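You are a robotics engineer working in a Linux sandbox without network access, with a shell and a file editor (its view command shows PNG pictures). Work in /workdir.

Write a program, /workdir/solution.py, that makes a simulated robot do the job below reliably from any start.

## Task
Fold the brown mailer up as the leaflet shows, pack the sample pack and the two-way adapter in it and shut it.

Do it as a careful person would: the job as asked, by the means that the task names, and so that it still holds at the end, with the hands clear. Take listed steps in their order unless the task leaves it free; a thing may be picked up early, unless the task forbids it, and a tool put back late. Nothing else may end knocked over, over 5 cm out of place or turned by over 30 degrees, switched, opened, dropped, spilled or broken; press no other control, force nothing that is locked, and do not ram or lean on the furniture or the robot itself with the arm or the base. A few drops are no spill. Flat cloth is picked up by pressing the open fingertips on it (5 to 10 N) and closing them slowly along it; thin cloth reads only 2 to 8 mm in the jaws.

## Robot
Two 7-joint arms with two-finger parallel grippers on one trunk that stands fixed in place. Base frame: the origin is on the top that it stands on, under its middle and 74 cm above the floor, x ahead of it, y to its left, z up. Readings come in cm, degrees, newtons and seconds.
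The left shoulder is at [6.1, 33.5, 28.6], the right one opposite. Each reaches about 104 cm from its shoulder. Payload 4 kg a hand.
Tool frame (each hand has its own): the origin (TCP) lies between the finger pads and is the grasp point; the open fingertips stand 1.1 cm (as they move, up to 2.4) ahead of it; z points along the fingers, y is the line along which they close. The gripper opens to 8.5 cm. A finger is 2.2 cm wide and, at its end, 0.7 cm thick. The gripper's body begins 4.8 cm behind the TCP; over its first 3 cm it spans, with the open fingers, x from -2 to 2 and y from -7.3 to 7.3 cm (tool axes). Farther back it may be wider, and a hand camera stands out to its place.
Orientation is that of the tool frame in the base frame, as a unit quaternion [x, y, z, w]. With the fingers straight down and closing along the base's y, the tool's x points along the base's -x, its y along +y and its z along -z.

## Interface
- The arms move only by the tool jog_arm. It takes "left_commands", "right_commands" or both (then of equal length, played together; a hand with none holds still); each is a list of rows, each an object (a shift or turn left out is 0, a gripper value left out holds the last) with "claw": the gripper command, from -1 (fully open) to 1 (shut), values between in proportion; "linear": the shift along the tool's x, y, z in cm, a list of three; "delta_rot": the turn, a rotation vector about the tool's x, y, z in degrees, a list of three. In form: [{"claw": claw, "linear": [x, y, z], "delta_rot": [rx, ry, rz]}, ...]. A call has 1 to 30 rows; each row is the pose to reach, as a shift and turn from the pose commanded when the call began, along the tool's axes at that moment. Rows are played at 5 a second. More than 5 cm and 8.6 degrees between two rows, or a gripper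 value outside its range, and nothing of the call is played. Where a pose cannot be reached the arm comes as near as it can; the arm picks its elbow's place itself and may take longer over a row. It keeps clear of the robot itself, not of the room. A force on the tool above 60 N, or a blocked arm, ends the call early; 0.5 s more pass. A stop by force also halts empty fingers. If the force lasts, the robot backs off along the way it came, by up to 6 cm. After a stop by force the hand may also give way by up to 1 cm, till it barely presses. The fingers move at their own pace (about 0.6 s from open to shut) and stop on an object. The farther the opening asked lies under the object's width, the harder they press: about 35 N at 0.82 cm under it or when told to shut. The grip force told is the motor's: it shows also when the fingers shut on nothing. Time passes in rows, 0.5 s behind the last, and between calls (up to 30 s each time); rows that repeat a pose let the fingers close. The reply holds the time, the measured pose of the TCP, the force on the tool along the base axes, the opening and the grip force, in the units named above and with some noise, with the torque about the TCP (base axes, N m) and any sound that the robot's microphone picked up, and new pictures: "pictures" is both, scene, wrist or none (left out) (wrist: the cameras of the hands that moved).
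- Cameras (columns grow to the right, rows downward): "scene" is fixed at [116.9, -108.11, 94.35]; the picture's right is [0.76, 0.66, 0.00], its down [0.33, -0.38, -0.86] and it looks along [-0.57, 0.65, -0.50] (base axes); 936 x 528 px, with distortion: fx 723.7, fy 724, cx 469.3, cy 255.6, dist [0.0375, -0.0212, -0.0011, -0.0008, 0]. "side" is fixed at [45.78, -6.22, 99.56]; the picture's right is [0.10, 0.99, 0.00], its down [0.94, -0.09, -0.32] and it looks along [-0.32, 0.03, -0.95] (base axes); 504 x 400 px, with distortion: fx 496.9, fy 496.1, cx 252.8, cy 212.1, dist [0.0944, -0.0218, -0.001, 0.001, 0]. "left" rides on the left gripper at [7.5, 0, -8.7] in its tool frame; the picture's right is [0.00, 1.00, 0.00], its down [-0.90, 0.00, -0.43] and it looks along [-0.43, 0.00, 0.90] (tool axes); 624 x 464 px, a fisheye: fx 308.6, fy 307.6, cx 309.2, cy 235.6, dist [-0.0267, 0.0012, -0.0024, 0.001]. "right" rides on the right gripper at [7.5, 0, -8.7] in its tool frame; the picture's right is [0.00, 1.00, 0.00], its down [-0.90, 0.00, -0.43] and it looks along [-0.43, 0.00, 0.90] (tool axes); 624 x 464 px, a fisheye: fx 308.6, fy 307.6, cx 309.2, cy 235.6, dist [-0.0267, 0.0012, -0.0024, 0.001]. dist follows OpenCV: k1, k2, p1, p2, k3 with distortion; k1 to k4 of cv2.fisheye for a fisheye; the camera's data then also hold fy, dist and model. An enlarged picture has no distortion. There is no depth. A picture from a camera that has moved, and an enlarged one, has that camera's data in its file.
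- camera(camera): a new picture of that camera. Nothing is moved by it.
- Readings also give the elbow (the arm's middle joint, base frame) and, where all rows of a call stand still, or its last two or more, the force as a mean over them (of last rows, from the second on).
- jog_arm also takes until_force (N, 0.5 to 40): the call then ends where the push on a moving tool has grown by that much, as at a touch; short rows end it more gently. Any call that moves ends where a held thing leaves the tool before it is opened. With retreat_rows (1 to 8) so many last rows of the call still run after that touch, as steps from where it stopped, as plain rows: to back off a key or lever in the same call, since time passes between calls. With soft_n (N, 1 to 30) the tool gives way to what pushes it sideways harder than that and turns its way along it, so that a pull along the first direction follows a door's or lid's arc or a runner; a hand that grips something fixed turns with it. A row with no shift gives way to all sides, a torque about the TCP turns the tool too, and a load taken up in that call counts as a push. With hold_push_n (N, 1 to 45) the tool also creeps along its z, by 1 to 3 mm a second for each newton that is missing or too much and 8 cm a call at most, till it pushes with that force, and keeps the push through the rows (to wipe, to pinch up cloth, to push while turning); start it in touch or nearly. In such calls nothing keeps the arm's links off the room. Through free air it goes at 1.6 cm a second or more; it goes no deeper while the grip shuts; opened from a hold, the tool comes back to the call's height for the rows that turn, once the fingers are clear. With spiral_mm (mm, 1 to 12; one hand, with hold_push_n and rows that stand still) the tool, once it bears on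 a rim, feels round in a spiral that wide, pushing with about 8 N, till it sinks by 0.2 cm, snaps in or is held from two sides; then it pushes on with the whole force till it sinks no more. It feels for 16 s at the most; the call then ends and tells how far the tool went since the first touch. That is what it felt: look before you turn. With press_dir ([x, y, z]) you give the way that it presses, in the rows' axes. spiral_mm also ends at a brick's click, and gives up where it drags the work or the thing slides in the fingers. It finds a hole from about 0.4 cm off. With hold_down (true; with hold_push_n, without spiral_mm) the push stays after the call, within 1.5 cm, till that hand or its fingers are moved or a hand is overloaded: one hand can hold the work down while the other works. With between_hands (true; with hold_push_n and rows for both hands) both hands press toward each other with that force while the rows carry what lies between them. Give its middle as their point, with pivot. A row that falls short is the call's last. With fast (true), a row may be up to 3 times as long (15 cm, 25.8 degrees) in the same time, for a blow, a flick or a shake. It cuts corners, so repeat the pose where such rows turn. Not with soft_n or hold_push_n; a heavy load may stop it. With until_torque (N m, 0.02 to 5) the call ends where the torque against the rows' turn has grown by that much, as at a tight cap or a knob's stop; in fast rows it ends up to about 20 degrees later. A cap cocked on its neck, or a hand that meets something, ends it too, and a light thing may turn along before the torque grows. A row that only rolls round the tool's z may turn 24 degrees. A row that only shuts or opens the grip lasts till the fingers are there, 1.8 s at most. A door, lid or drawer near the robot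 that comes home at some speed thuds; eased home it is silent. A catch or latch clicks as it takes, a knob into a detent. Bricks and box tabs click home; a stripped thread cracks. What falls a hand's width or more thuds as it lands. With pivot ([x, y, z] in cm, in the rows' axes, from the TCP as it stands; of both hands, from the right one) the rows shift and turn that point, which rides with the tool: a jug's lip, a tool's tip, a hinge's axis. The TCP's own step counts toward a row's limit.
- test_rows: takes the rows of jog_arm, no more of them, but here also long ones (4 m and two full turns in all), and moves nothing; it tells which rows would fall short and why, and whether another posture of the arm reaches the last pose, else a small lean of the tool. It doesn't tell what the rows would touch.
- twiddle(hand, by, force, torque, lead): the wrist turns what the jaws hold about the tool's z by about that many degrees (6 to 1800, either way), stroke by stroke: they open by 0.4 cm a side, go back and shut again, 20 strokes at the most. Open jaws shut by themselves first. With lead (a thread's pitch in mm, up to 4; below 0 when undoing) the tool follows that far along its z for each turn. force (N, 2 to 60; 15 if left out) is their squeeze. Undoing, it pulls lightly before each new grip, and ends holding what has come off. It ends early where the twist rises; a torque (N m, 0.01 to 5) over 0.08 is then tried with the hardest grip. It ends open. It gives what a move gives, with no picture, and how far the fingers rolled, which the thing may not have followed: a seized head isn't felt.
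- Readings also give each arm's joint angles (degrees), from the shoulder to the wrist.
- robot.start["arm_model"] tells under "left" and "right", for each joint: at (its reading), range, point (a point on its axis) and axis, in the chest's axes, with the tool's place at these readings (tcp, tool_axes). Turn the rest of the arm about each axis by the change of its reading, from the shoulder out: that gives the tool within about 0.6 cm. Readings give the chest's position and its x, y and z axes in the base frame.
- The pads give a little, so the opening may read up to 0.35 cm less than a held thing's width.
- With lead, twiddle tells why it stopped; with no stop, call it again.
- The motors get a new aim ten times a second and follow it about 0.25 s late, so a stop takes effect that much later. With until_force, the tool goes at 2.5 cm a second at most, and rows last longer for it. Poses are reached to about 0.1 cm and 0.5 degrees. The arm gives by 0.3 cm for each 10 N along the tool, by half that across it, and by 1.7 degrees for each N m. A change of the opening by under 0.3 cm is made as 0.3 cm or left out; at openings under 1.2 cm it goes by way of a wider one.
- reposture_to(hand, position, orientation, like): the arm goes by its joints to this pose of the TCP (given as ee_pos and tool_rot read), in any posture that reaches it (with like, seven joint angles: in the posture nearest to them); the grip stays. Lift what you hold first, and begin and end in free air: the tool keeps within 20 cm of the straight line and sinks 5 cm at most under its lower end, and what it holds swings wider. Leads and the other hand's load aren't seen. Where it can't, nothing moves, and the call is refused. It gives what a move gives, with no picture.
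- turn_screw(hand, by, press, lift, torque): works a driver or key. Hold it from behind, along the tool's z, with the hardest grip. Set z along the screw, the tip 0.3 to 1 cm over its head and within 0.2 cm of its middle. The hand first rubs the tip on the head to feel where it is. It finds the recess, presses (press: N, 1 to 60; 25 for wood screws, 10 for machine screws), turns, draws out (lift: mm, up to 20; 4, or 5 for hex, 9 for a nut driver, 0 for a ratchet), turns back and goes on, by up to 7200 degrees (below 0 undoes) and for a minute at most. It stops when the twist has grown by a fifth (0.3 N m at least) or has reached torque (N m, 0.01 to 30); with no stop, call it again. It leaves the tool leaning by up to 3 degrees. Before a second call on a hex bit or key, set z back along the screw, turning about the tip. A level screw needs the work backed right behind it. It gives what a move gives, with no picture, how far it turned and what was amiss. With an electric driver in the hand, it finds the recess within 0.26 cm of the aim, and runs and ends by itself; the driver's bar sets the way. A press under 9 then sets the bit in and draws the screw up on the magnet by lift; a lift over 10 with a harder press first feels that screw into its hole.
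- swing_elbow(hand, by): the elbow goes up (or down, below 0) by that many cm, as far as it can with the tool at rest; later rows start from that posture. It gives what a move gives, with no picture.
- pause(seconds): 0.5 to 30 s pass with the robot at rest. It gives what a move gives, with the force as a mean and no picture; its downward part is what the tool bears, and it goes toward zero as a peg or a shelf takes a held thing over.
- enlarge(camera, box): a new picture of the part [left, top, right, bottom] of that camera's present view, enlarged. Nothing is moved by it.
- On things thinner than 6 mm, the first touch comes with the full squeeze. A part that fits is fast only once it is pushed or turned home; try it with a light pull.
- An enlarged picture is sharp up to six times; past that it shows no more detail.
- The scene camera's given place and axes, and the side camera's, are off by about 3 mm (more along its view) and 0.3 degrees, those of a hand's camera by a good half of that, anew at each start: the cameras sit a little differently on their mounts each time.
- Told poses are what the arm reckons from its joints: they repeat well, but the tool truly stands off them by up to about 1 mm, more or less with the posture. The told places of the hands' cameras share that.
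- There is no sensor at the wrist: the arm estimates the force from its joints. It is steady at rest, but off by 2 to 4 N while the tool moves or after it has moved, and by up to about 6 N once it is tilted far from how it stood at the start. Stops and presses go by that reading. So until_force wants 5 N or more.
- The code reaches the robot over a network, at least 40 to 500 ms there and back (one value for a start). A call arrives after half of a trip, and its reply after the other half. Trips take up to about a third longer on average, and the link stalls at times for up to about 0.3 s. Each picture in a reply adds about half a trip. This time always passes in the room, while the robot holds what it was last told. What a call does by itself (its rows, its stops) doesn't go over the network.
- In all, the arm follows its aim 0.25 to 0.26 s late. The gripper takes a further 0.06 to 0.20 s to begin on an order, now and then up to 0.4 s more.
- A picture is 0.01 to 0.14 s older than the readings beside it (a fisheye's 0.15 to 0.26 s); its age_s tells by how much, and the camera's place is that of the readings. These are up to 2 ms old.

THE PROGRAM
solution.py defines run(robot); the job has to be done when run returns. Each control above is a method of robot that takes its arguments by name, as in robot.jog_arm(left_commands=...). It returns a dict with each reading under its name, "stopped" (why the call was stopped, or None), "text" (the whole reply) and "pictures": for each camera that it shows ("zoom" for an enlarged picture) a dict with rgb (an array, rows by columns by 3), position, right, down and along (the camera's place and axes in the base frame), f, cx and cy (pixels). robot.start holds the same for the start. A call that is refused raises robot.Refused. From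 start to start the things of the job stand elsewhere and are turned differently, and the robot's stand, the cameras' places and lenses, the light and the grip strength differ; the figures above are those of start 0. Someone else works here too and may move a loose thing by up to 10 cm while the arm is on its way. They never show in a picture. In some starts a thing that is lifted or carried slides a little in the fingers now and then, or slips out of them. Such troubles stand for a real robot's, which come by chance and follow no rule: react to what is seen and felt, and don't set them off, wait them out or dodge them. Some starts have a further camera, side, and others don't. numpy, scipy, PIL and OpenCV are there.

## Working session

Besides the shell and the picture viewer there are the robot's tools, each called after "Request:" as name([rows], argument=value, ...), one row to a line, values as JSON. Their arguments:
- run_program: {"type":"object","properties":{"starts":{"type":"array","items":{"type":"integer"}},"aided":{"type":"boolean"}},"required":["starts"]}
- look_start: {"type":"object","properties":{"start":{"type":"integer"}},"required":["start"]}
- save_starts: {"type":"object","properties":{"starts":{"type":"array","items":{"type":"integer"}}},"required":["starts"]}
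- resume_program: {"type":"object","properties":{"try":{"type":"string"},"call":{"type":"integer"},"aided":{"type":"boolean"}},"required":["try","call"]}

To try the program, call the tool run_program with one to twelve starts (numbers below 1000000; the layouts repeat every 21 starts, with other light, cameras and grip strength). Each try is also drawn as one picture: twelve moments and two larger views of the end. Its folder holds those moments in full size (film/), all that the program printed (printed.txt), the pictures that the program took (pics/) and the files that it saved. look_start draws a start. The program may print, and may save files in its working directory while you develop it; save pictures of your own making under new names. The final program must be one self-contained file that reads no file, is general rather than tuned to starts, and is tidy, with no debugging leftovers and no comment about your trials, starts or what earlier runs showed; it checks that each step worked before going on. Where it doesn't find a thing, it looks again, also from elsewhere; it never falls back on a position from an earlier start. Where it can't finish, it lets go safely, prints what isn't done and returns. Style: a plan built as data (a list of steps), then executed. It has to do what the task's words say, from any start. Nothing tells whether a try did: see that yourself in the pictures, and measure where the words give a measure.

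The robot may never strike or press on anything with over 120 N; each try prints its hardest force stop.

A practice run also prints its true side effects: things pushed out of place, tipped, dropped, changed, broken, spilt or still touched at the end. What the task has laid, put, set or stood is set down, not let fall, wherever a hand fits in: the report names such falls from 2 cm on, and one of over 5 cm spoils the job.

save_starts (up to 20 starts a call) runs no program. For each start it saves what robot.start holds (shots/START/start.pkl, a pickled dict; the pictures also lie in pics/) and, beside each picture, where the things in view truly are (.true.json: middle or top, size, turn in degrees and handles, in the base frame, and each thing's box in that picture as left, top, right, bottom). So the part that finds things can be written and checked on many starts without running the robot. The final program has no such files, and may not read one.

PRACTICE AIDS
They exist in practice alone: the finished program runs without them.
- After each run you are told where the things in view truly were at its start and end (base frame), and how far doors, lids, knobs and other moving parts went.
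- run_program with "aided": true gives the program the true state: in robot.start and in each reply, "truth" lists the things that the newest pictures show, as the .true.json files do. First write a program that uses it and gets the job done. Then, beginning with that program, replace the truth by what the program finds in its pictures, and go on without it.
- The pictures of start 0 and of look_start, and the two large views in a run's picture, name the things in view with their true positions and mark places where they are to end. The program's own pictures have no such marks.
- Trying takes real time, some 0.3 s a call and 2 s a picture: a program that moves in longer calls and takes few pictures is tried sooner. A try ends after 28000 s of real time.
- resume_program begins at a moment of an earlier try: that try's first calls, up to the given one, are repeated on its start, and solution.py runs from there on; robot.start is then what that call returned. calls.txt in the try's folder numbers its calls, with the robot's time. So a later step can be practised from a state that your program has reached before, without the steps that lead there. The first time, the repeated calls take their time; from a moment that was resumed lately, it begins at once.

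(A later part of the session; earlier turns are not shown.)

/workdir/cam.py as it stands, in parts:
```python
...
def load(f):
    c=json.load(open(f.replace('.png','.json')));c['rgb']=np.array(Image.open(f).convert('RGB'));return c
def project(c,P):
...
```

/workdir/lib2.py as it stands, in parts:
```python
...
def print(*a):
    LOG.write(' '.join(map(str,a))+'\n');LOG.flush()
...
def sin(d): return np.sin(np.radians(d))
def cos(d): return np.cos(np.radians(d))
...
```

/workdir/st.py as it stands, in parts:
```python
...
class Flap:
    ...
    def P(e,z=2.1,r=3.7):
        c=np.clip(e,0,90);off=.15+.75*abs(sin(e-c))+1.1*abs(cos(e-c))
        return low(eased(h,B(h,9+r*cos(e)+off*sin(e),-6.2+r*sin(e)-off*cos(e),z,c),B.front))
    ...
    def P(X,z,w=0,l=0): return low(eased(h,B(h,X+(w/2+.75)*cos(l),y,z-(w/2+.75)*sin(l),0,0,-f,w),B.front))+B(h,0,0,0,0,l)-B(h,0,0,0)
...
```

```bash
cd /workdir && cat cam.py lay.py mont.py edge.py && ls runs | tail -5 && ls runs/037_start13 && ls shots/0 shots/0/pics && cat shots/0/pics/*side.true.json | head -c 5000
```

```text
import numpy as np, json, cv2
from PIL import Image
def load(f):
    c=json.load(open(f.replace('.png','.json')));c['rgb']=np.array(Image.open(f).convert('RGB'));return c
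def project(c,P):
    D=np.asarray(P,float)-np.asarray(c['position'])
    x,y,z=D@np.asarray(c['right']),D@np.asarray(c['down']),D@np.asarray(c['along'])
    k=c.get('dist')
    if c.get('model')=='fisheye':
        r=np.hypot(x,y)+1e-9;t=np.arctan2(r,z);t2=t*t
        s=t*(1+t2*(k[0]+t2*(k[1]+t2*(k[2]+t2*k[3]))))/r;a,b=x*s,y*s
    else:
        a,b=x/z,y/z
        if k is not None:
            r2=a*a+b*b;s=1+r2*(k[0]+r2*(k[1]+r2*k[4]))
            a,b=a*s+2*k[2]*a*b+k[3]*(r2+2*a*a),b*s+k[2]*(r2+2*b*b)+2*k[3]*a*b
    return np.stack([c['f']*a+c['cx'],c.get('fy',c['f'])*b+c['cy']],-1)
def rect(c,cx,cy,yaw,x0,x1,y0,y1,s,z=.3):
    X,Y=np.meshgrid(np.arange(x0,x1,1/s),np.arange(y1,y0,-1/s));a=np.radians(yaw)
    P=np.stack([cx+X*np.cos(a)-Y*np.sin(a),cy+X*np.sin(a)+Y*np.cos(a),X*0+z],-1)
    u=project(c,P).astype(np.float32)
    return cv2.remap(c['rgb'],u[...,0],u[...,1],cv2.INTER_CUBIC)
def grid(im,x0,x1,y0,y1,s):
    im=im.copy()
    for x in range(int(np.ceil(x0)),int(x1)+1):
        for y in range(int(np.ceil(y0)),int(y1)+1):
            cv2.circle(im,(int((x-x0)*s),int((y1-y)*s)),2 if x%5==0 and y%5==0 else 1,(255,0,0) if x%5==0 or y%5==0 else (0,255,255),-1)
    return im
import sys,pickle,json,glob,numpy as np,cv2
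from cam import *
half=[(0,-12.2),(9,-12.2),(9,-12.03),(11.95,-11.75),(14.4,-10.4),(14.4,-6.2),(15.63,-6.1),(22.45,-5.45),(22.45,5.45),(15.63,6.1),(14.4,6.2),(14.4,10.4),(11.95,11.75),(9,12.03),(8.3,12.43),(10.67,13.4),(13.6,17.4),(13.6,21.1),(8.3,23.05),(7.75,23.63),(7.75,28),(6.4,29.35)]
O=np.array(half+[(-x,y) for x,y in half[::-1]])
def place(P,x,y,a):
    a=np.radians(a);return P@np.array([[np.cos(a),np.sin(a)],[-np.sin(a),np.cos(a)]])+[x,y]
ims=[];s=3
for n in map(int,sys.argv[1].split(',')):
    d=pickle.load(open(f'shots/{n}/start.pkl','rb'));T={}
    for f in glob.glob(f'shots/{n}/pics/*.true.json'):
        j=json.load(open(f))
        for t in (j if isinstance(j,list) else j['things']): T[t['name']]=t
    c=d['pictures']['scene'];im=rect(c,0,0,0,-35,65,-65,65,s,0).copy()
    px=lambda P:np.c_[(P[:,0]+35)*s,(65-P[:,1])*s].astype(np.int32)
    m=T['brown mailer'];cv2.polylines(im,[px(place(O,*m['centre'][:2],m['yaw']))],True,(255,255,0))
    cv2.polylines(im,[px(place(O,35,0,90))],True,(0,255,255))
    for k,(a,b) in (('sample pack',(4.5,2.5)),('two-way adapter',(3.6,2))):
        if k in T: cv2.polylines(im,[px(place(np.array([(a,b),(-a,b),(-a,-b),(a,-b)]),*T[k]['centre'][:2],T[k]['yaw']))],True,(255,0,255))
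    for p,r in (((0,0),4.5),((6,33),4.6),((6,-33),4.6)): cv2.circle(im,tuple(px(np.array([p]))[0].tolist()),int(r*s),(255,0,0))
    cv2.putText(im,str(n)+(' S' if 'side' in d['pictures'] else ''),(5,20),0,.7,(255,255,0),2);ims.append(im)
while len(ims)%5: ims.append(ims[0]*0)
cv2.imwrite('pics/a.png',np.vstack([np.hstack(ims[i:i+5]) for i in range(0,len(ims),5)])[...,::-1])
import sys,glob
from PIL import Image,ImageDraw
def mont(fs,cols,w,out='pics/a.png'):
    ims=[Image.open(f).convert('RGB') for f in fs]
    h=max(int(i.height*w/i.width) for i in ims)
    M=Image.new('RGB',(w*cols,h*((len(ims)+cols-1)//cols)))
    for j,(f,im) in enumerate(zip(fs,ims)):
        im=im.resize((w,int(im.height*w/im.width)),Image.LANCZOS);ImageDraw.Draw(im).text((4,4),f.split('/')[-1],fill=(255,255,0))
        M.paste(im,((j%cols)*w,(j//cols)*h))
    M.save(out)
if __name__=='__main__':
    run=sorted(glob.glob('runs/%03d*'%int(sys.argv[1])))[0]
    fs=sorted(glob.glob(run+'/'+sys.argv[2]))
    sel=eval('fs['+sys.argv[3]+']') if ':' in sys.argv[3] else [fs[int(i)] for i in sys.argv[3].split(',')]
    mont(sel,int(sys.argv[4]),int(sys.argv[5]))
from cam import *
import glob,pickle
out={}
for i in range(20):
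    c=load(f'shots/{i}/pics/000_side.png')
    th={}
    for f in glob.glob(f'shots/{i}/pics/*.true.json'):
        for t in json.load(open(f))['things']: th[t['name']]=t
    m=th['brown mailer']
    im=rect(c,0,0,0,-30,70,-50,50,3,0).astype(float)
    g=(im[...,1]>1.12*im[...,0])&(im[...,1]>1.08*im[...,2])&(im[...,1]>70)
    d=(im.max(2)<110)&(im.max(2)>25)&(im.max(2)-im.min(2)<22)
    X,Y=np.meshgrid(np.arange(-30,70,1/3),np.arange(50,-50,-1/3))
    near=np.hypot(X-m['centre'][0],Y-m['centre'][1])<35
    best=(1e9,)
    for a in np.arange(-180,180,1.):
        s=X*np.cos(np.radians(a))+Y*np.sin(np.radians(a))
        hg=np.histogram(s[g&near],np.arange(-60,80,.5))[0];hd=np.histogram(s[d&near],np.arange(-60,80,.5))[0]
        cost=np.cumsum(hg)+hd.sum()-np.cumsum(hd);k=cost.argmin()
        if cost[k]<best[0]: best=(cost[k],a,-59.5+k*.5)
    _,a,dd=best;n=np.array([np.cos(np.radians(a)),np.sin(np.radians(a))]);t=np.array([-n[1],n[0]])
    f=lambda nm:np.round([dd-n@th[nm]['centre'][:2],t@(np.array(th[nm]['centre'][:2])-m['centre'][:2])],1)
    print(i,'edge normal',a,'dist',dd,'mailer',m['centre'][:2],m['yaw'],'in',f('brown mailer')[0],'rel yaw',(m['yaw']-90-a+180)%360-180,'pack',f('sample pack'),'adp',f('two-way adapter'))
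    out[i]=(a,dd)
pickle.dump(out,open('edges.pkl','wb'))
033_start13
034_start13
035_start13
036_start13
037_start13
calls.txt
film
film.png
log.txt
pics
printed.txt
solution.py
shots/0:
pics
start.pkl

shots/0/pics:
000_left.json
000_left.png
000_left.true.json
000_right.json
000_right.png
000_right.true.json
000_scene.json
000_scene.png
000_scene.true.json
000_side.json
000_side.png
000_side.true.json
{"time_s": 0.0, "things": [{"name": "brown mailer", "centre": [19.3, -5.1, 0.2], "size": [18.6, 11.8, 0.3], "yaw": 114.0, "tilt": 0, "foot_top_z": [0.0, 0.3], "box": [193, 203, 300, 294]}, {"name": "sample pack", "centre": [17.2, -33.7, 1.0], "size": [9.0, 5.0, 1.9], "yaw": 30.0, "tilt": 0, "foot_top_z": [0.0, 1.9], "box": [82, 225, 128, 275]}, {"name": "brown mailer inside", "top": [18.9, -5.2, 0.3], "size": [14.2, 9.1], "yaw": 114.0}, {"name": "two-way adapter", "centre": [22.1, 26.2, 1.0], "size": [7.2, 4.0, 1.9], "yaw": -167.0, "tilt": 0, "foot_top_z": [0.0, 1.9], "box": [387, 227, 417, 264]}, {"name": "brown mailer left inner wall", "centre": [27.1, -22.9, 0.2], "handles": [[28.0, -25.0, 0.2]], "moves": "turns", "axis": [-0.92, -0.4, 0.0], "pivot": [25.8, -20.0, 0.2], "now": 0.0, "shut_open": [90.0, 0.0], "box": [136, 261, 188, 325]}, {"name": "brown mailer left wall top", "centre": [25.7, -19.7, 0.2], "moves": "turns", "axis": [-0.92, -0.4, 0.0], "pivot": [25.6, -19.4, 0.2], "now": 0.0, "shut_open": [90.0, 0.0], "box": [163, 260, 191, 310]}, {"name": "brown mailer left front ear", "centre": [32.1, -12.1, 0.2], "handles": [[32.6, -14.2, 0.2]], "moves": "turns", "axis": [-0.92, -0.4, 0.0], "pivot": [31.3, -9.7, 0.2], "now": -0.0, "shut_open": [90.0, 0.0], "box": [198, 295, 236, 327]}, {"name": "brown mailer left outer wall", "centre": [24.3, -16.5, 0.2], "moves": "turns",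 "axis": [-0.92, -0.4, 0.0], "pivot": [23.0, -13.6, 0.2], "now": -0.0, "shut_open": [90.0, 0.0], "box": [165, 244, 220, 311]}, {"name": "brown mailer front wall", "centre": [27.6, -1.5, 0.2], "moves": "turns", "axis": [0.4, -0.92, 0.0], "pivot": [24.7, -2.7, 0.2], "now": 0.0, "shut_open": [90.0, 0.0], "box": [221, 250, 315, 322]}, {"name": "brown mailer right front ear", "centre": [22.8, 9.1, 0.2], "handles": [[21.6, 10.9, 0.2]], "moves": "turns", "axis": [0.92, 0.4, 0.0], "pivot": [24.0, 6.8, 0.2], "now": -0.0, "shut_open": [90.0, 0.0], "box": [299, 240, 333, 276]}, {"name": "brown mailer left back ear", "centre": [15.8, -19.3, 0.2], "handles": [[17.0, -21.0, 0.2]], "moves": "turns", "axis": [-0.92, -0.4, 0.0], "pivot": [14.5, -17.0, 0.2], "now": 0.0, "shut_open": [90.0, 0.0], "box": [161, 219, 193, 255]}]}
```

View /workdir/start0/pics/000_scene.png

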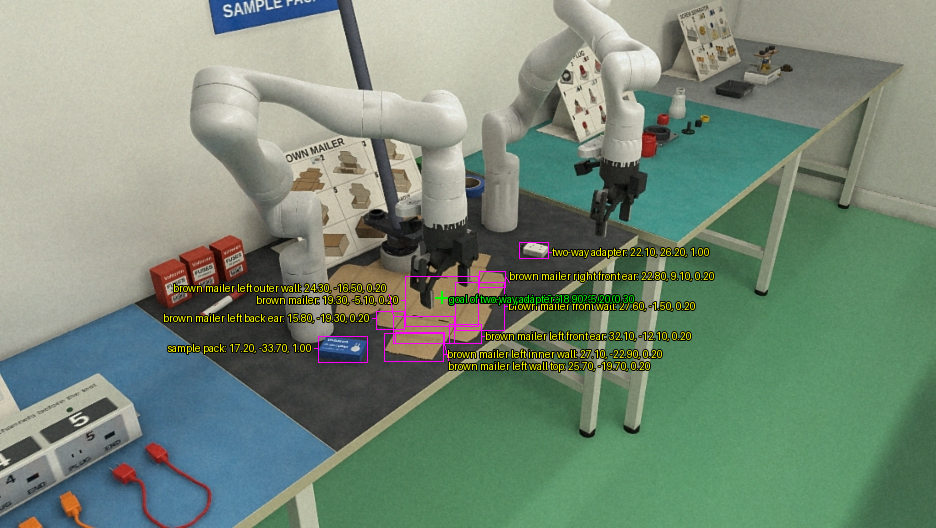

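View /workdir/start0/pics/000_side.png

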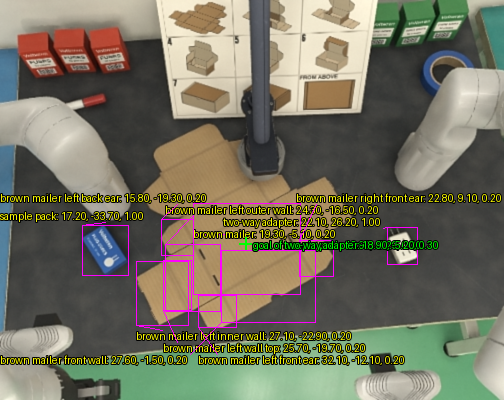

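```bash
cd /workdir && python3 lay.py 0,1,2,3,4,5,6,7,8,9,10,11,12,13,14,15,16,17,18,19 && python3 - <<'E'
import pickle,json,glob
E=pickle.load(open('edges.pkl','rb'))
for n in range(20):
    T={}
    for f in glob.glob(f'shots/{n}/pics/*.true.json'):
        for t in json.load(open(f))['things']: T[t['name']]=t
    g=lambda k:(T[k]['centre'][:2],T[k]['yaw']) if k in T else None
    d=pickle.load(open(f'shots/{n}/start.pkl','rb'))
    print(n,E[n][1],g('brown mailer'),g('sample pack'),g('two-way adapter'),[round(x) for x in d['left_ee_pos']],[round(x) for x in d['right_ee_pos']],[round(x) for x in d['pictures']['scene']['position']],[round(x) for x in d['pictures']['side']['position']])
E
cat runs/037_start13/printed.txt | tail -20
```

```text
0 38.0 ([19.3, -5.1], 114.0) ([17.2, -33.7], 30.0) ([22.1, 26.2], -167.0) [54, 9, 26] [45, -31, 26] [117, -108, 94] [46, -6, 100]
1 38.0 ([23.4, 5.0], 103.0) ([2.4, -20.2], -86.0) ([16.7, 35.3], 62.0) [55, 47, 24] [46, -3, 24] [60, -39, 88] [35, 14, 111]
2 43.0 ([24.1, 10.6], 93.0) ([25.6, -25.4], 106.0) ([27.3, 41.7], 15.0) [46, 48, 34] [37, -4, 30] [88, -82, 80] [63, 17, 139]
3 37.5 ([18.3, -4.1], 56.0) ([23.7, -30.0], 92.0) ([20.6, 29.5], 39.0) [45, 8, 30] [48, -26, 34] [68, 59, 60] [42, -12, 102]
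4 42.5 ([30.2, 6.9], 79.0) ([3.9, -17.0], -143.0) ([26.8, 44.1], -84.0) [45, 51, 34] [46, -5, 25] [65, -50, 65] [39, 9, 106]
5 37.5 ([22.9, 9.8], 96.0) ([18.3, -32.8], -106.0) ([24.3, 39.9], 58.0) [46, 47, 31] [45, -8, 27] [108, -106, 115] [39, 16, 112]
6 34.0 ([15.5, 6.4], 88.0) ([1.1, -20.9], -21.0) ([22.2, 32.4], -163.0) [49, 60, 25] [38, 0, 32] [57, -56, 71] [53, 31, 146]
7 42.5 ([29.7, 3.4], 110.0) ([23.3, -31.4], 114.0) ([34.3, 31.8], 147.0) [41, 21, 34] [45, -11, 27] [74, -47, 82] [57, 16, 103]
8 38.5 ([23.0, -5.2], 66.0) ([26.2, -29.9], 112.0) ([16.3, 23.8], -3.0) [45, 11, 26] [46, -30, 25] [121, 87, 106] [33, 11, 102]
9 38.0 ([26.1, -1.2], 113.0) ([17.8, -30.6], 97.0) ([20.4, 25.7], -62.0) [42, 18, 27] [41, -21, 29] [51, 65, 58] [45, -2, 98]
10 37.5 ([20.3, 2.2], 79.0) ([23.6, -37.1], -173.0) ([21.4, 38.8], -174.0) [47, 28, 28] [37, -9, 34] [70, -66, 115] [55, 9, 104]
11 38.0 ([19.4, 7.9], 85.0) ([19.5, -40.5], 122.0) ([22.9, 39.0], 111.0) [45, 30, 28] [37, -6, 30] [87, -83, 91] [53, 10, 105]
12 8.5 ([9.7, 15.8], -98.0) ([23.1, 41.3], 149.0) ([19.3, -28.5], 157.0) [48, 58, 24] [37, 7, 33] [-27, -38, 92] [-25, 8, 146]
13 37.5 ([23.5, -3.8], 87.0) ([0.7, -21.6], -39.0) ([13.0, 21.1], 81.0) [43, 15, 24] [48, -25, 24] [48, 64, 61] [32, -15, 99]
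14 38.0 ([20.8, -4.5], 120.0) ([28.3, -33.3], -31.0) ([6.8, 22.9], -138.0) [54, 4, 33] [53, -39, 28] [54, 68, 61] [32, 0, 109]
15 32.5 ([16.7, -12.4], 65.0) ([20.9, -39.9], 133.0) ([0.3, 23.7], 88.0) [37, -6, 32] [46, -62, 31] [73, 42, 75] [18, -11, 118]
16 38.0 ([17.5, -1.7], 128.0) ([18.4, -30.3], 105.0) ([24.1, 29.3], -161.0) [42, 19, 27] [47, -28, 29] [55, -71, 65] [42, -13, 105]
17 38.0 ([18.4, -5.1], 123.0) ([26.8, -31.6], -20.0) ([26.2, 23.5], -91.0) [37, 8, 33] [45, -31, 33] [55, 45, 83] [30, -6, 106]
18 28.5 ([13.9, 12.7], 106.0) ([9.3, -15.4], 31.0) ([-0.8, 46.9], -67.0) [44, 50, 26] [38, 1, 30] [60, -45, 70] [45, 33, 140]
19 43.0 ([21.0, 13.6], 124.0) ([21.2, -22.6], -155.0) ([31.3, 32.3], 101.0) [43, 40, 26] [38, 0, 28] [60, -41, 80] [35, 14, 103]
```

View /workdir/pics/a.png

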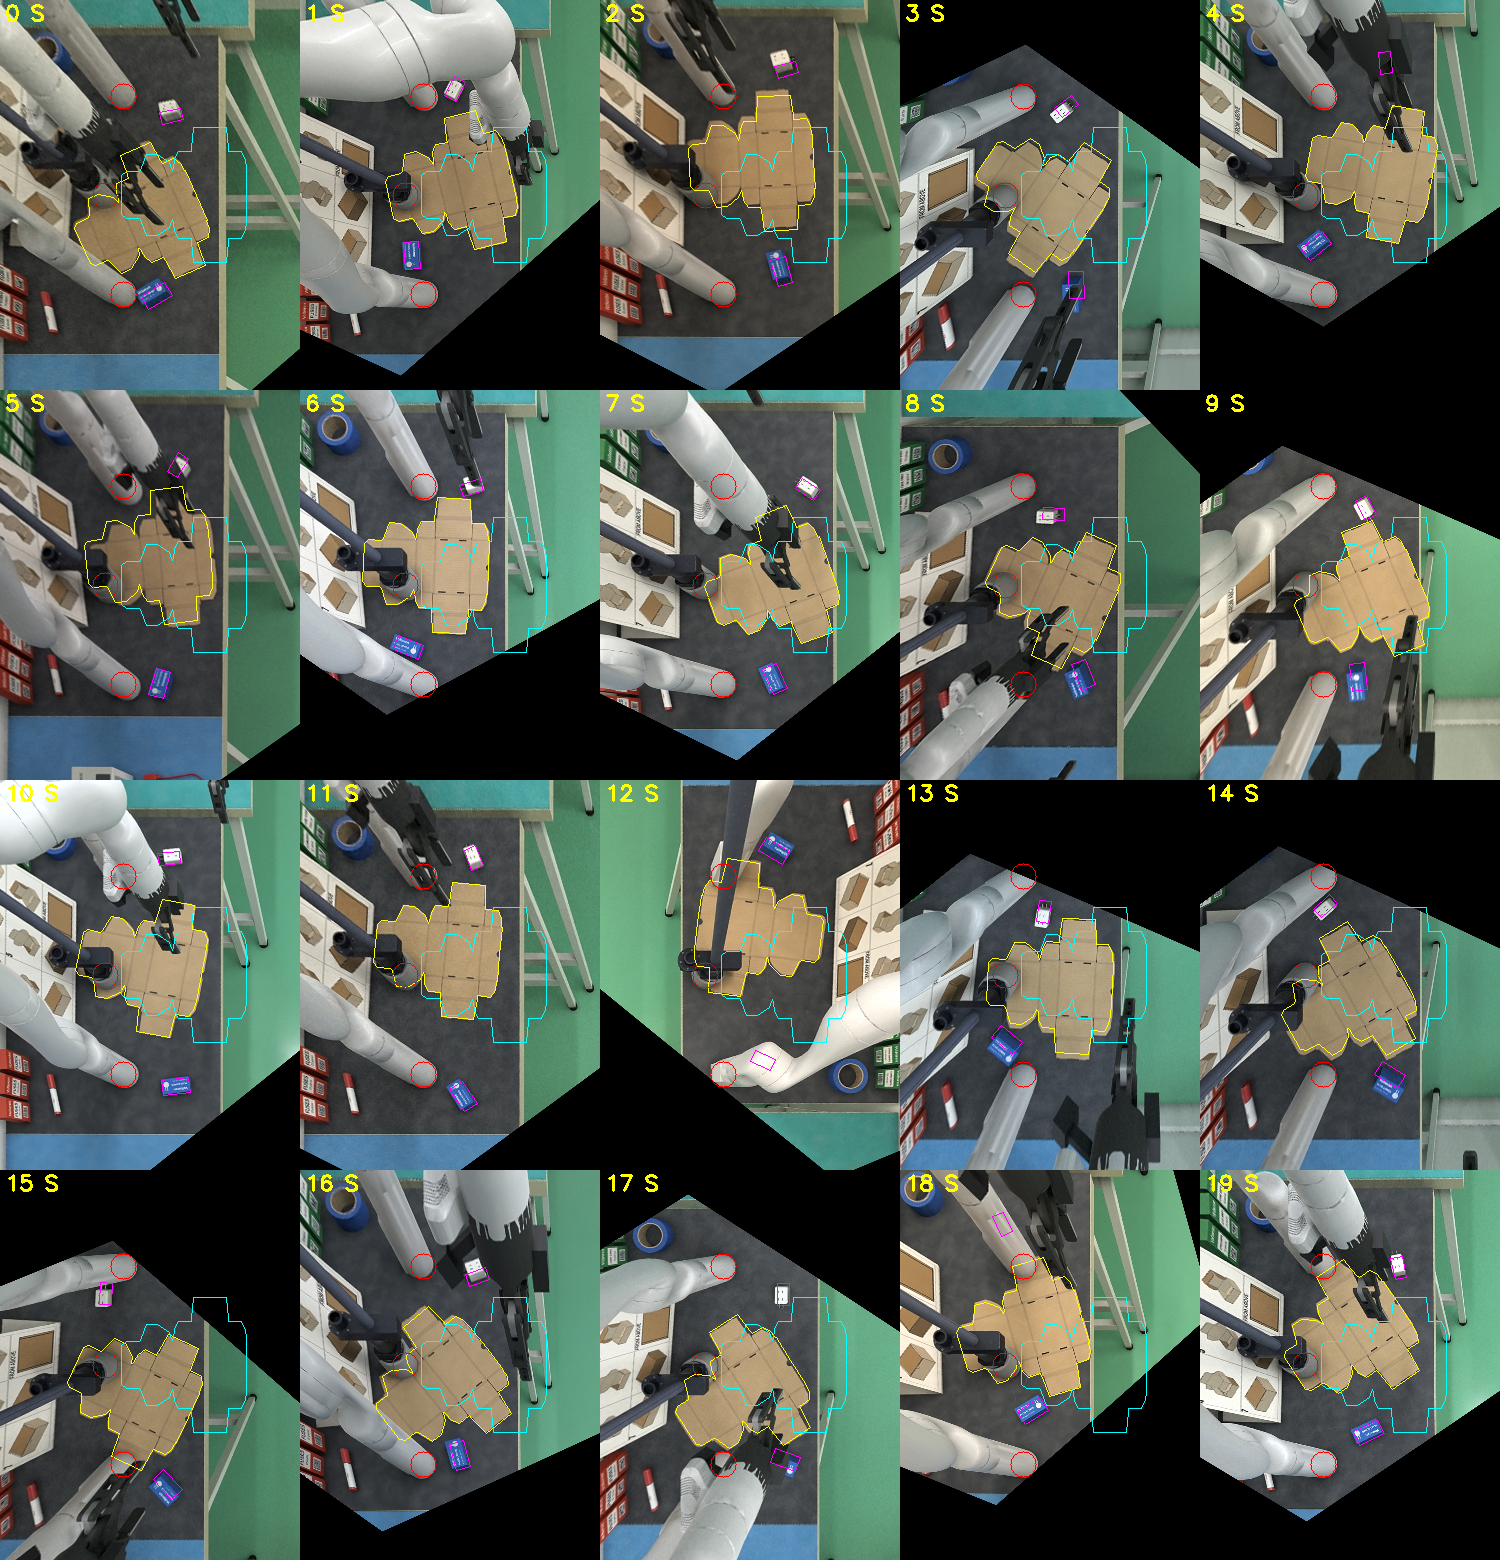

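```bash
cd /workdir && cat > cs.py <<'E'
import pickle,json,glob,numpy as np
from cam import project
def truth(n):
    T={}
    for f in glob.glob(f'shots/{n}/pics/*.true.json'):
        for t in json.load(open(f))['things']: T[t['name']]=t
    return T
if __name__=='__main__':
    S={k:[] for k in ('card','pack','adapter','table','floor')};E=pickle.load(open('edges.pkl','rb'))
    for n in range(20):
        d=pickle.load(open(f'shots/{n}/start.pkl','rb'));T=truth(n)
        if n==0: print({k:v for k,v in d['pictures']['left'].items() if k!='rgb'},d.keys(),d['arm_model']['left'])
        for cn,c in d['pictures'].items():
            def samp(P):
                u=project(c,P);H,W=c['rgb'].shape[:2];ok=(u[:,0]>0)&(u[:,0]<W-1)&(u[:,1]>0)&(u[:,1]<H-1)
                if ok.mean()<.7: return None
                return np.median(c['rgb'][u[ok,1].round().astype(int),u[ok,0].round().astype(int)],0)
            g=np.random.rand(200,2)*2-1
            for k,nm,sz,z in (('card','brown mailer',(9,10),.3),('pack','sample pack',(4,2.2),1.9),('adapter','two-way adapter',(1.7,1.7),1.9)):
                t=T[nm];a=np.radians(t['yaw']);P=(g*sz)@np.array([[np.cos(a),np.sin(a)],[-np.sin(a),np.cos(a)]])+t['centre'][:2]
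                v=samp(np.c_[P,P[:,0]*0+z])
                if v is not None: S[k].append(v)
            if n!=12:
                for k,x in (('table',E[n][1]-3),('floor',E[n][1]+12)):
                    v=samp(np.c_[x+g[:,0],g[:,1]*25+T['brown mailer']['centre'][1],g[:,0]*0])
                    if v is not None: S[k].append(v)
    for k,v in S.items():
        v=np.array(v,float);s=v.sum(1);q=lambda x:np.round(np.percentile(x,[0,10,25,50,75,90,100]),3)
        print(k,len(v),'\n  mean',q(s/3),'\n  (R-B)/s',q((v[:,0]-v[:,2])/s),'\n  (G-avg)/s',q((v[:,1]-(v[:,0]+v[:,2])/2)/s))
E
python3 cs.py
```

```text
{'position': array([46.02,  9.36, 34.77]), 'right': array([-0.0015,  1.    , -0.0018]), 'down': array([0.9025, 0.0021, 0.4308]), 'along': array([ 0.4308, -0.001 , -0.9025]), 'f': 308.6, 'cx': 309.2, 'cy': 235.6, 'fy': 307.6, 'dist': array([-0.0267,  0.0012, -0.0024,  0.001 ]), 'model': 'fisheye', 'age_s': 0.21} dict_keys(['stopped', 'text', 'clock', 'left_ee_pos', 'left_tool_rot', 'left_contact_force', 'left_wrist_torque', 'left_width', 'left_grasp_force', 'left_joint angles', 'left_elbow', 'right_ee_pos', 'right_tool_rot', 'right_contact_force', 'right_wrist_torque', 'right_width', 'right_grasp_force', 'right_joint angles', 'right_elbow', 'chest position', 'chest axes', 'pictures', 'arm_model']) {'at': [11.23, 35.26, -28.24, 70.09, 16.2, 78.43, 141.75], 'range': [[-175.0, 175.0], [-126.0, 126.0], [-175.0, 175.0], [2.0, 145.0], [-175.0, 175.0], [-117.0, 117.0], [-175.0, 175.0]], 'point': [[6.0, 33.0, -12.83], [6.1, 33.53, 0.0], [18.14, 31.79, 17.18], [29.7, 28.92, 34.53], [45.39, 15.77, 30.54], [53.53, 9.34, 28.42], [53.53, 9.32, 11.67]], 'axis': [[0.0, 0.0, -1.0], [0.1948, 0.9808, 0.0], [0.5663, -0.1125, 0.8165], [0.5506, 0.7888, -0.2732], [0.7695, -0.6064, -0.2002],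 [0.619, 0.7854, 0.0001], [0.0004, -0.0002, -1.0]], 'slides': [False, False, False, False, False, False, False], 'tcp': [53.54, 9.32, -2.54], 'tool_axes': [[-1.0, -0.0002, -0.0004], [-0.0002, 1.0, -0.0002], [0.0004, -0.0002, -1.0]]}
card 55 
  mean [  2.    127.933 135.667 146.333 159.333 168.6   189.667] 
  (R-B)/s [0.    0.123 0.134 0.145 0.156 0.171 0.195] 
  (G-avg)/s [0.    0.008 0.011 0.013 0.016 0.019 0.029]
pack 55 
  mean [  0.     92.667  98.583 113.    126.083 145.067 212.5  ] 
  (R-B)/s [nan nan nan nan nan nan nan] 
  (G-avg)/s [nan nan nan nan nan nan nan]
adapter 58 
  mean [  0.    157.167 208.    230.333 244.792 251.817 255.   ] 
  (R-B)/s [nan nan nan nan nan nan nan] 
  (G-avg)/s [nan nan nan nan nan nan nan]
table 74 
  mean [ 61.333  66.667  70.667  79.333  93.583 148.1   184.333] 
  (R-B)/s [-0.055 -0.038 -0.029 -0.01   0.022  0.133  0.157] 
  (G-avg)/s [-0.009 -0.004 -0.002  0.001  0.007  0.014  0.039]
floor 73 
  mean [ 82.833 109.833 120.667 134.5   155.167 175.933 208.167] 
  (R-B)/s [-0.106 -0.088 -0.077 -0.061 -0.049 -0.03  -0.019] 
  (G-avg)/s [0.055 0.086 0.108 0.121 0.13  0.136 0.145]/workdir/cs.py:29: RuntimeWarning: invalid value encountered in divide
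  print(k,len(v),'\n  mean',q(s/3),'\n  (R-B)/s',q((v[:,0]-v[:,2])/s),'\n  (G-avg)/s',q((v[:,1]-(v[:,0]+v[:,2])/2)/s))
```

```bash
mkdir -p /workdir/src && cd /workdir && cat > src/a_head.py <<'E'
"""Folds a roll-end mailer, packs a sample pack and an adapter in it and shuts it.

Lengths are in cm, angles in degrees, forces in N. A hand is +1 (left) or -1 (right).
The mailer's frame has x along its floor and y toward its lid.
"""
import copy
from collections import namedtuple

import cv2
import numpy as np
from scipy.spatial.transform import Rotation

LEFT, RIGHT = 1, -1
HANDS = (LEFT, RIGHT)
HAND_NAME = {LEFT: "left", RIGHT: "right"}


class Failed(Exception):
    """A step did not do what it should."""


def require(condition, complaint):
    if not condition:
        raise Failed(complaint)


# ---------------------------------------------------------------- geometry

def sin(angle):
    return np.sin(np.radians(angle))


def cos(angle):
    return np.cos(np.radians(angle))


def wrap(angle):
    return (angle + 180) % 360 - 180


def heading(angle):
    return np.array([cos(angle), sin(angle)])


def bearing(vector):
    return np.degrees(np.arctan2(vector[1], vector[0]))


def unit(vectors):
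    return vectors / (np.linalg.norm(vectors, axis=-1, keepdims=True) + 1e-12)


def turn(rotvec):
    return Rotation.from_rotvec(np.radians(rotvec)).as_matrix()


def rigid(rotation, shift):
    frame = np.eye(4)
    frame[:3, :3], frame[:3, 3] = rotation, shift
    return frame


def moved(frame, points):
    return np.asarray(points) @ frame[:3, :3].T + frame[:3, 3]


def lifted(points, z):
    return np.c_[points, np.full(len(points), z)]


def grid(xs, ys):
    return np.stack(np.meshgrid(xs, ys, indexing="ij"), -1).reshape(-1, 2)


def rectangle(x0, x1, y0, y1):
    return [(x0, y0), (x1, y0), (x1, y1), (x0, y1)]


def symmetric(half):
    return half + [(-x, y) for x, y in half[::-1]]


def shoulder(hand):
    return np.array([6.0, 33.0 * hand, 28.6])

E
cat > src/b_vis.py <<'E'

# ---------------------------------------------------------------- the things' shapes and colours

def ramp(value, low, high):
    return np.clip((value - low) / (high - low), 0, 1)


def tints(rgb):
    """Brightness, red over blue and green over both, the last two as shares of the whole."""
    red, green, blue = np.moveaxis(rgb, -1, 0)
    total = red + green + blue + 15
    return total / 3, (red - blue) / total, (green - (red + blue) / 2) / total


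def is_card(rgb):
    light, warm, green = tints(rgb)
    return ramp(warm, .05, .10) * ramp(green, -.04, -.02) * ramp(green, .07, .05) * ramp(light, 30, 45)


def is_blue(rgb):
    light, warm, green = tints(rgb)
    return ramp(warm, -.07, -.15) * ramp(green, .07, .04) * ramp(light, 25, 40)


def is_white(rgb):
    light, warm, green = tints(rgb)
    return ramp(light, 105, 150) * ramp(abs(warm), .10, .07) * ramp(abs(green), .06, .04)


def is_table(rgb):
    light, warm, green = tints(rgb)
    return ramp(light, 150, 120) * ramp(abs(warm), .10, .07) * ramp(abs(green), .05, .03)


class Part:
    """A convex prism; with a parent, it turns up about a hinge that runs across `outward`."""

    def __init__(self, outline, top=.3, bottom=0., parent=None, hinge=(0, 0), outward=(1, 0)):
        corners = cv2.convexHull(np.float32(outline))[:, 0].astype(float)
        sides = np.roll(corners, -1, 0) - corners
        normals = unit(sides[:, ::-1] * [1, -1])
        self.parent, self.corners = parent, corners
        self.hinge, self.axis = np.r_[hinge, .15], np.array([outward[1], -outward[0], 0])
        self.normals = np.r_[lifted(normals, 0), [[0, 0, 1], [0, 0, -1]]]
        self.offsets = np.r_[(normals * corners).sum(1), top, -bottom]
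        lines = [(np.r_[a, z], np.r_[b, 0]) for a, b in zip(corners, sides) for z in (bottom, top)]
        lines += [(np.r_[a, bottom], np.array([0, 0, top - bottom])) for a in corners]
        rim = [(a + b * (k + .5) / n, unit(b)) for a, b in lines
               for n in [int(np.linalg.norm(b) / .7)] for k in range(n)]
        self.rim, self.tangents = map(np.array, zip(*rim))
        face = lifted(grid(*[np.arange(a + .6, b, 1.1) for a, b in zip(corners.min(0), corners.max(0))]), top)
        self.face = face[(face @ self.normals[:-2].T < self.offsets[:-2] - .35).all(1)]

    def hit(self, origin, rays):
        speed, room = rays @ self.normals.T, self.offsets - self.normals @ origin
        with np.errstate(divide="ignore", invalid="ignore"):
            reach = room / speed
        enter = np.where(speed < 0, reach, 0).max(1)
        leave = np.where(speed >= 0, reach, np.inf).min(1)
        return enter < leave


def mailer_parts():
    parts = {
        "floor": Part(rectangle(-9.33, 9.33, -5.9, 5.9)),
        "front": Part(rectangle(-9, 9, -12.2, -5.9), parent="floor", hinge=(0, -5.9), outward=(0, -1)),
        "back": Part(rectangle(-9, 9, 5.9, 12.2), parent="floor", hinge=(0, 5.9), outward=(0, 1)),
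        "lid": Part(rectangle(-8.25, 8.25, 12.2, 23.63), parent="back", hinge=(0, 12.2), outward=(0, 1)),
        "tuck": Part(symmetric([(7.75, 23.63), (7.75, 27.35), (7.16, 28.76), (5.75, 29.35)]),
                     parent="lid", hinge=(0, 23.63), outward=(0, 1)),
    }
    ear = [(9, 6.2), (14.1, 6.2), (14.4, 6.5), (14.4, 10.4), (11.95, 11.75), (9, 12.03)]
    wing = [(8.25, 23.05), (13.6, 21.1), (13.6, 17.4), (12.05, 14.74), (10.67, 13.4), (9.28, 12.6), (8.25, 12.43)]
    for h in HANDS:
        for name, outline, parent, hinge in (
                ("front ear", [(x, -y) for x, y in ear], ("front"), 9),
                ("back ear", ear, "back", 9),
                ("wing", wing, "lid", 8.25),
                ("outer", rectangle(9.33, 15.63, -6.1, 6.1), "floor", 9.33),
                ("ridge", rectangle(15.63, 16.3, -5.9, 5.9), ("outer", h), 15.63),
                ("inner", [(16.3, -5.75), (22.45, -5.45), (22.45, 5.45), (16.3, 5.75)], ("ridge", h), 16.3)):
            parts[name, h] = Part([(h * x, y) for x, y in outline],
                                  parent=parent, hinge=(h * hinge, 0), outward=(h, 0))
    return parts


class Thing:
    """A shape with a colour. Its state holds its place and the angle of each hinge."""

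    def __init__(self, name, parts, colour):
        self.name, self.parts, self.colour = name, parts, colour
        self.state = dict.fromkeys(["x", "y", "z", "yaw"] + [k for k, p in parts.items() if p.parent], 0.)

    def __getitem__(self, key):
        return self.state[key]

    def varied(self, changes):
        other = copy.copy(self)
        other.state = {**self.state, **changes}
        return other

    def at(self, x, y, yaw):
        return self.varied({"x": x, "y": y, "yaw": yaw})

    @property
    def centre(self):
        return np.array([self["x"], self["y"]])

    def frames(self):
        frames = {None: rigid(turn([0, 0, self["yaw"]]), [self["x"], self["y"], self["z"]])}
        for key, part in self.parts.items():
            swing = turn(part.axis * self.state.get(key, 0))
            frames[key] = frames[part.parent] @ rigid(swing, part.hinge - swing @ part.hinge)
        return frames

    def points(self, kind, keys=None):
        frames = self.frames()
        return np.concatenate([moved(frames[k], getattr(self.parts[k], kind)) for k in keys or self.parts])

    def tangents(self):
        frames = self.frames()
        return np.concatenate([p.tangents @ frames[k][:3, :3].T for k, p in self.parts.items()])

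    def hit(self, origin, targets):
        """Whether the rays from the origin through the targets meet the thing."""
        frames, found = self.frames(), np.zeros(len(targets), bool)
        for key, part in self.parts.items():
            rotation, shift = frames[key][:3, :3], frames[key][:3, 3]
            found |= part.hit((origin - shift) @ rotation, (targets - origin) @ rotation)
        return found

    def branch(self, key):
        """The part and all that hang on it."""
        return [key] + [k for child, p in self.parts.items() if p.parent == key for k in self.branch(child)]


# ---------------------------------------------------------------- seeing

class View:
    """One picture with its camera, corrected by `mount`, and the balls that stand for the robot in it."""

    def __init__(self, name, picture, mount, balls):
        self.name, self.picture, self.balls = name, picture, balls
        self.rgb = picture["rgb"].astype(np.float32)
        self.place(mount)

    def place(self, mount):
        axes = np.array([self.picture[k] for k in ("right", "down", "along")])
        self.origin = self.picture["position"] + mount[:3] @ axes
        self.axes = turn(mount[3:]).T @ axes

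    def pixels(self, points):
        lens = self.picture
        x, y, z = np.moveaxis((points - self.origin) @ self.axes.T, -1, 0)
        k = lens.get("dist")
        if lens.get("model") == "fisheye":
            radius = np.hypot(x, y) + 1e-9
            angle = np.minimum(np.arctan2(radius, z), 1.5)
            scale = angle * np.polyval([*k[3::-1], 1], angle ** 2) / radius
            a, b = x * scale, y * scale
        else:
            a, b = np.clip([x, y] / np.maximum(z, 1e-3), -1.2, 1.2)
            if k is not None:
                r2 = a * a + b * b
                scale = np.polyval([k[4], k[1], k[0], 1], r2)
                a, b = (a * scale + 2 * k[2] * a * b + k[3] * (r2 + 2 * a * a),
                        b * scale + 2 * k[3] * a * b + k[2] * (r2 + 2 * b * b))
        return lens["f"] * a + lens["cx"], lens.get("fy", lens["f"]) * b + lens["cy"]

    def colours(self, points):
        u, v = (np.float32(c).reshape(len(points), -1) for c in self.pixels(points))
        return cv2.remap(self.rgb, u, v, cv2.INTER_LINEAR).reshape(points.shape)

    def sees(self, points):
        """Whether the points are in the picture and not behind the robot."""
        u, v = self.pixels(points)
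        rows, columns = self.rgb.shape[:2]
        seen = (u > 6) & (u < columns - 7) & (v > 6) & (v < rows - 7)
        rays, centres = points[seen] - self.origin, self.balls[:, :3] - self.origin
        along = unit(rays) @ centres.T
        nearest = np.clip(along, 0, np.linalg.norm(rays, axis=1)[:, None])
        misses = (centres ** 2).sum(1) - 2 * nearest * along + nearest ** 2
        seen[seen] = (misses > self.balls[:, 3] ** 2).all(1)
        return seen

    def outline(self, thing):
        """The visible points of the thing's silhouette: their indices, places and outward normals."""
        points = thing.points("rim")
        index = np.flatnonzero(self.sees(points))
        points = points[index]
        normals = unit(np.cross(points - self.origin, thing.tangents()[index]))
        normals[thing.hit(self.origin, points + .03 * normals)] *= -1
        keep = thing.hit(self.origin, points - .25 * normals)
        for distance in (.03, .35, .7):
            keep &= ~thing.hit(self.origin, points + distance * normals)
        return index[keep], points[keep], normals[keep]

    def edges(self, thing, reach):
        """For each silhouette point, how far out the picture shows the edge, and how surely."""
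        index, points, normals = self.outline(thing)
        if len(index) < 4:
            return index[:0], points[:0], normals[:0], np.zeros(0), np.zeros(0)
        pixel = np.linalg.norm(points - self.origin, axis=1) / self.picture["f"]
        count = int(min(reach / np.median(pixel), 40)) + 6
        offsets = np.arange(-count, count + 1) * pixel[:, None]
        colours = self.colours(points[:, None] + offsets[..., None] * normals[:, None])
        inside = cv2.blur(thing.colour(cv2.blur(colours, (3, 1))), (2, 1))
        gate = inside[:, 2:-5] * (1 - inside[:, 6:-1])
        slope = np.linalg.norm(colours[:, 2:] - colours[:, :-2], axis=-1)
        merit = gate * slope[:, 3:-2] / (1 + (offsets[:, 4:-3] / reach) ** 2)
        rows, best = np.arange(len(index)), merit.argmax(1)
        around = np.stack([slope[rows, best + 3 + k] for k in range(-2, 3)], 1) ** 2 + 1e-6
        offset = offsets[rows, best + 4] + pixel * (around @ np.arange(-2, 3)) / around.sum(1)
        return index, points, normals, offset, gate[rows, best] * ramp(slope[rows, best + 3], 5, 20)


def evidence(views, colour, points):
    """For each point: in how many views it has the colour, and in how many it plainly has not."""
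    has, lacks = np.zeros((2, len(points)))
    for view in views:
        seen = view.sees(points)
        if seen.any():
            match = colour(view.colours(points[seen]))
            has[seen] += match
            lacks[seen] += 1 - match
    return has, lacks


def search(thing, views, xs, ys, yaws, ring=False, keep=1):
    """The places, on a grid of 1 cm, where the thing's colour best fills its shape."""
    shape = thing.at(0, 0, 0)
    inner = shape.points("face")
    inner = inner[::1 + len(inner) // 400]
    outer = np.zeros((0, 3))
    if ring:
        outer = grid(np.arange(-30, 31), np.arange(-30, 35)).astype(float)
        gap = np.linalg.norm(outer[:, None] - shape.points("rim")[:, :2], axis=-1).min(1)
        outer = lifted(outer, inner[:, 2].min() * .7)
        outer = outer[(gap > 1.5) & (gap < 2.6) & ~shape.hit(np.array([0, 0, 1e4]), outer)]
    points, signs = np.r_[inner, outer], np.r_[np.ones(len(inner)), -np.ones(len(outer))]
    margin = int(np.linalg.norm(points[:, :2], axis=1).max()) + 2
    xs, ys = (np.arange(int(a) - margin, int(b) + margin + 1) for a, b in (xs, ys))
    levels, layers = np.round(points[:, 2] / 1.5), []
    for level in np.unique(levels):
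        for sign in np.unique(signs[levels == level]):
            chosen = points[(levels == level) & (signs == sign)]
            has, lacks = evidence(views, thing.colour, lifted(grid(xs, ys), chosen[:, 2].mean()))
            worth = has - 1.5 * lacks if sign > 0 else .3 * lacks - has
            layers.append((chosen[:, :2], np.float32(worth / (has + lacks + 1)).reshape(len(xs), len(ys))))
    scores = []
    for yaw in yaws:
        score = 0
        for chosen, worth in layers:
            kernel = np.zeros((2 * margin + 1,) * 2, np.float32)
            cells = np.round(chosen @ turn([0, 0, yaw])[:2, :2].T).astype(int) + margin
            np.add.at(kernel, tuple(cells.T), 1)
            score = score + cv2.matchTemplate(worth, kernel, cv2.TM_CCORR)
        scores.append(score)
    scores, found = np.array(scores), []
    for _ in range(keep):
        k, i, j = np.unravel_index(scores.argmax(), scores.shape)
        found.append(thing.at(xs[margin + i], ys[margin + j], yaws[k]))
        scores[:, max(i - 5, 0):i + 6, max(j - 5, 0):j + 6] = -np.inf
    return found


def fit(thing, views, doubts, mounts=None, reaches=(2, 1.2, .7, .4, .3)):
    """Pulls the thing's silhouette onto the edges in the pictures.

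    `doubts` names the free entries of its state with how far each may be off. With `mounts`,
    the cameras' corrections are found as well and written there.
    """
    keys, names = list(doubts), sorted({view.name for view in views})
    spreads = [doubts[k] for k in keys]
    for name in names:
        size = (1 if name in HAND_NAME.values() else 2) * (.17 if mounts else .04)
        spreads += [size] * 6
    prior = np.diag(np.array(spreads, float) ** -2)
    start, change = thing, np.zeros(len(spreads))
    for reach in reaches:
        rim = thing.points("rim")
        motion = np.stack([thing.varied({k: thing[k] + .01}).points("rim") - rim for k in keys], -1) / .01
        rows, targets, weights = [], [], []
        for view in views:
            index, points, normals, offset, sure = view.edges(thing, reach)
            row = np.zeros((len(index), len(spreads)))
            row[:, :len(keys)] = np.einsum("pi,pik->pk", normals, motion[index])
            first = len(keys) + 6 * names.index(view.name)
            row[:, first:first + 3] = -normals @ view.axes.T
            row[:, first + 3:first + 6] = -np.radians(np.cross(points - view.origin, normals) @ view.axes.T)
            pixel = np.linalg.norm(points - view.origin, axis=1) / view.picture["f"]
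            rows.append(row), targets.append(offset), weights.append(sure / (.1 ** 2 + pixel ** 2))
        rows, targets, weights = np.concatenate(rows), np.concatenate(targets), np.concatenate(weights)
        step = np.zeros(len(spreads))
        for scale in np.array([1, .5, .3, .3]) * reach:
            weighted = rows.T * weights / (1 + ((targets - rows @ step) / scale) ** 2) ** 2
            step = np.linalg.solve(weighted @ rows + prior, weighted @ targets - prior @ change)
        if not mounts:
            step[len(keys):] = 0
        change += step
        thing = start.varied({k: start[k] + change[i] for i, k in enumerate(keys)})
        if mounts:
            for i, name in enumerate(names):
                mounts[name] = mounts[name] + step[len(keys) + 6 * i:][:6]
            for view in views:
                view.place(mounts[view.name])
    return thing


def support(thing, views):
    """The share of the thing's visible silhouette that the pictures bear out."""
    found = [view.edges(thing, .4)[3:] for view in views]
    offset, sure = (np.concatenate(column) for column in zip(*found))
    return np.sum((sure > .4) & (abs(offset) < .3)) / (len(sure) + 8)


def likeliest(thing, views, choices, keys):
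    """Of several variations of the thing's state, the one whose parts `keys` best explain the pictures."""
    options = [thing.varied(choice) for choice in choices]
    points = np.concatenate([option.points("face", keys) for option in options])
    points = points[::1 + len(points) // 2500]
    scores = np.zeros(len(options))
    for view in views:
        seen = points[view.sees(points)]
        if len(seen):
            match = 2 * thing.colour(view.colours(seen)) - 1
            scores += [match @ option.hit(view.origin, seen) for option in options]
    return options[np.flatnonzero(scores >= scores.max() - 2)[0]]


def chain(points, radius):
    """Balls (x, y, z, radius) that cover a line through the points."""
    pieces = [np.linspace(a, b, 2 + int(np.linalg.norm(np.subtract(a, b)) / radius))
              for a, b in zip(points, points[1:])]
    return lifted(np.concatenate(pieces), radius)


def tool_frame(reading, hand):
    name = HAND_NAME[hand]
    return rigid(Rotation.from_quat(reading[name + "_tool_rot"]).as_matrix(), reading[name + "_ee_pos"])


def robot_balls(reading, camera):
    balls = [chain([(0, 0, 2), (0, 0, 10)], 5.5), chain([(0, 0, 10), (0, 0, 90)], 2.5)]
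    for hand, name in HAND_NAME.items():
        tool, half = tool_frame(reading, hand), reading[name + "_width"] / 2
        joints = [shoulder(hand) * [1, 1, .1], shoulder(hand), reading[name + "_elbow"]]
        balls.append(chain(joints + list(moved(tool, [(0, 0, -31), (0, 0, -16)])), 5.6))
        for side in (1, -1):
            finger = [(0, side * (half + .5), 1.2), (0, side * (half + 1), -2), (0, side * 5.3, -6)]
            balls.append(chain(moved(tool, finger), 1.7))
            balls.append(chain(moved(tool, [(0, side * 2, -7), (0, side * 2, -13)]), 3.8))
        if camera != name:
            balls.append(chain(moved(tool, [(7.5, -3.5, -10.5), (7.5, 3.5, -10.5), (-4, 0, -11)]), 2.8))
    return np.concatenate(balls)

E
cat > t1.py <<'E'
import pickle,time,sys
exec(open('src/a_head.py').read()+open('src/b_vis.py').read())
from cs import truth
E=pickle.load(open('edges.pkl','rb'))
for n in map(int,sys.argv[1].split(',')) if len(sys.argv)>1 else range(20):
    d=pickle.load(open(f'shots/{n}/start.pkl','rb'));T=truth(n);t0=time.time()
    mounts={k:np.zeros(6) for k in d['pictures']}
    V=[View(k,p,mounts[k],robot_balls(d,k)) for k,p in d['pictures'].items() if k!='side']
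    m=Thing('m',mailer_parts(),is_card)
    c=search(m,V,(-5,50),(-35,35),np.arange(-180,180,4),True)[0];t1=time.time()
    f=fit(c,V,{'x':3,'y':3,'yaw':8},mounts);t=T['brown mailer']
    e=lambda c:np.round([*(c.centre-t['centre'][:2]),wrap(c['yaw']-t['yaw'])],2)
    print(n,e(c),e(f),[round(support(f,[v]),2) for v in V],'%.1f %.1f'%(t1-t0,time.time()-t1))
E
python3 t1.py
```

```text
0 [-0.3  0.1 -2. ] [-0.15 -0.13 -0.54] [np.float64(0.85), np.float64(0.66), np.float64(0.74)] 0.7 0.2
1 [-0.4  0.   1. ] [-0.1  -0.05  0.18] [np.float64(0.92), np.float64(0.89), np.float64(0.68)] 0.5 0.2
2 [-0.1  1.4 -1. ] [-0.15 -0.06  0.38] [np.float64(0.76), np.float64(0.92), np.float64(0.56)] 0.5 0.3
3 [-0.3 -0.9  0. ] [-0.14 -0.26  0.23] [np.float64(0.96), np.float64(0.78), np.float64(0.91)] 0.6 0.2
4 [-0.2  0.1  1. ] [-0.16  0.05  0.14] [np.float64(0.93), np.float64(0.77), np.float64(0.73)] 0.5 0.3
5 [ 1.1 -0.8  0. ] [-0.17 -0.02 -0.15] [np.float64(0.92), np.float64(0.77), np.float64(0.7)] 0.5 0.3
6 [ 0.5 -0.4  0. ] [ 0.06 -0.05 -0.59] [np.float64(0.93), np.float64(0.89), np.float64(0.0)] 0.7 0.2
7 [ 0.3 -0.4 -2. ] [ 0.07 -0.22  0.58] [np.float64(0.92), np.float64(0.92), np.float64(0.93)] 0.5 0.3
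8 [0.  0.2 2. ] [-0.15 -0.03 -0.05] [np.float64(0.92), np.float64(0.8), np.float64(0.88)] 0.7 0.3
9 [-0.1  0.2 -1. ] [-0.15 -0.05 -0.06] [np.float64(0.87), np.float64(0.93), np.float64(0.87)] 0.5 0.3
10 [-0.3 -0.2  1. ] [-0.18 -0.19  0.37] [np.float64(0.93), np.float64(0.91), np.float64(0.74)] 0.5 0.3
11 [-0.4  0.1  3. ] [-0.22  0.02  0.2 ] [np.float64(0.93), np.float64(0.91), np.float64(0.77)] 0.7 0.3
12 [ 0.3  0.2 -2. ] [ 0.06  0.05 -0.2 ] [np.float64(0.87), np.float64(0.94), np.float64(0.78)] 0.5 0.3
13 [ 0.5 -0.2  1. ] [-0.15 -0.03  0.1 ] [np.float64(0.92), np.float64(0.65), np.float64(0.8)] 0.7 0.3
14 [ 0.2 -0.5  0. ] [-0.34  0.   -0.65] [np.float64(0.94), np.float64(0.62), np.float64(0.83)] 0.4 0.2
15 [ 0.3  0.4 -1. ] [-0.33 -0.04  0.23] [np.float64(0.94), np.float64(0.7), np.float64(0.88)] 0.4 0.3
16 [-0.5 -0.3  0. ] [-0.21 -0.3   0.37] [np.float64(0.93), np.float64(0.78), np.float64(0.77)] 0.7 0.2
17 [-0.4  0.1  1. ] [-0.22 -0.14 -0.48] [np.float64(0.91), np.float64(0.83), np.float64(0.91)] 0.5 0.3
18 [ 0.1  0.3 -2. ] [-0.1  -0.27 -0.38] [np.float64(0.85), np.float64(0.89), np.float64(0.4)] 0.6 0.3
19 [0.  0.4 0. ] [-0.19 -0.2  -0.  ] [np.float64(0.94), np.float64(0.91), np.float64(0.68)] 0.5 0.3
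```

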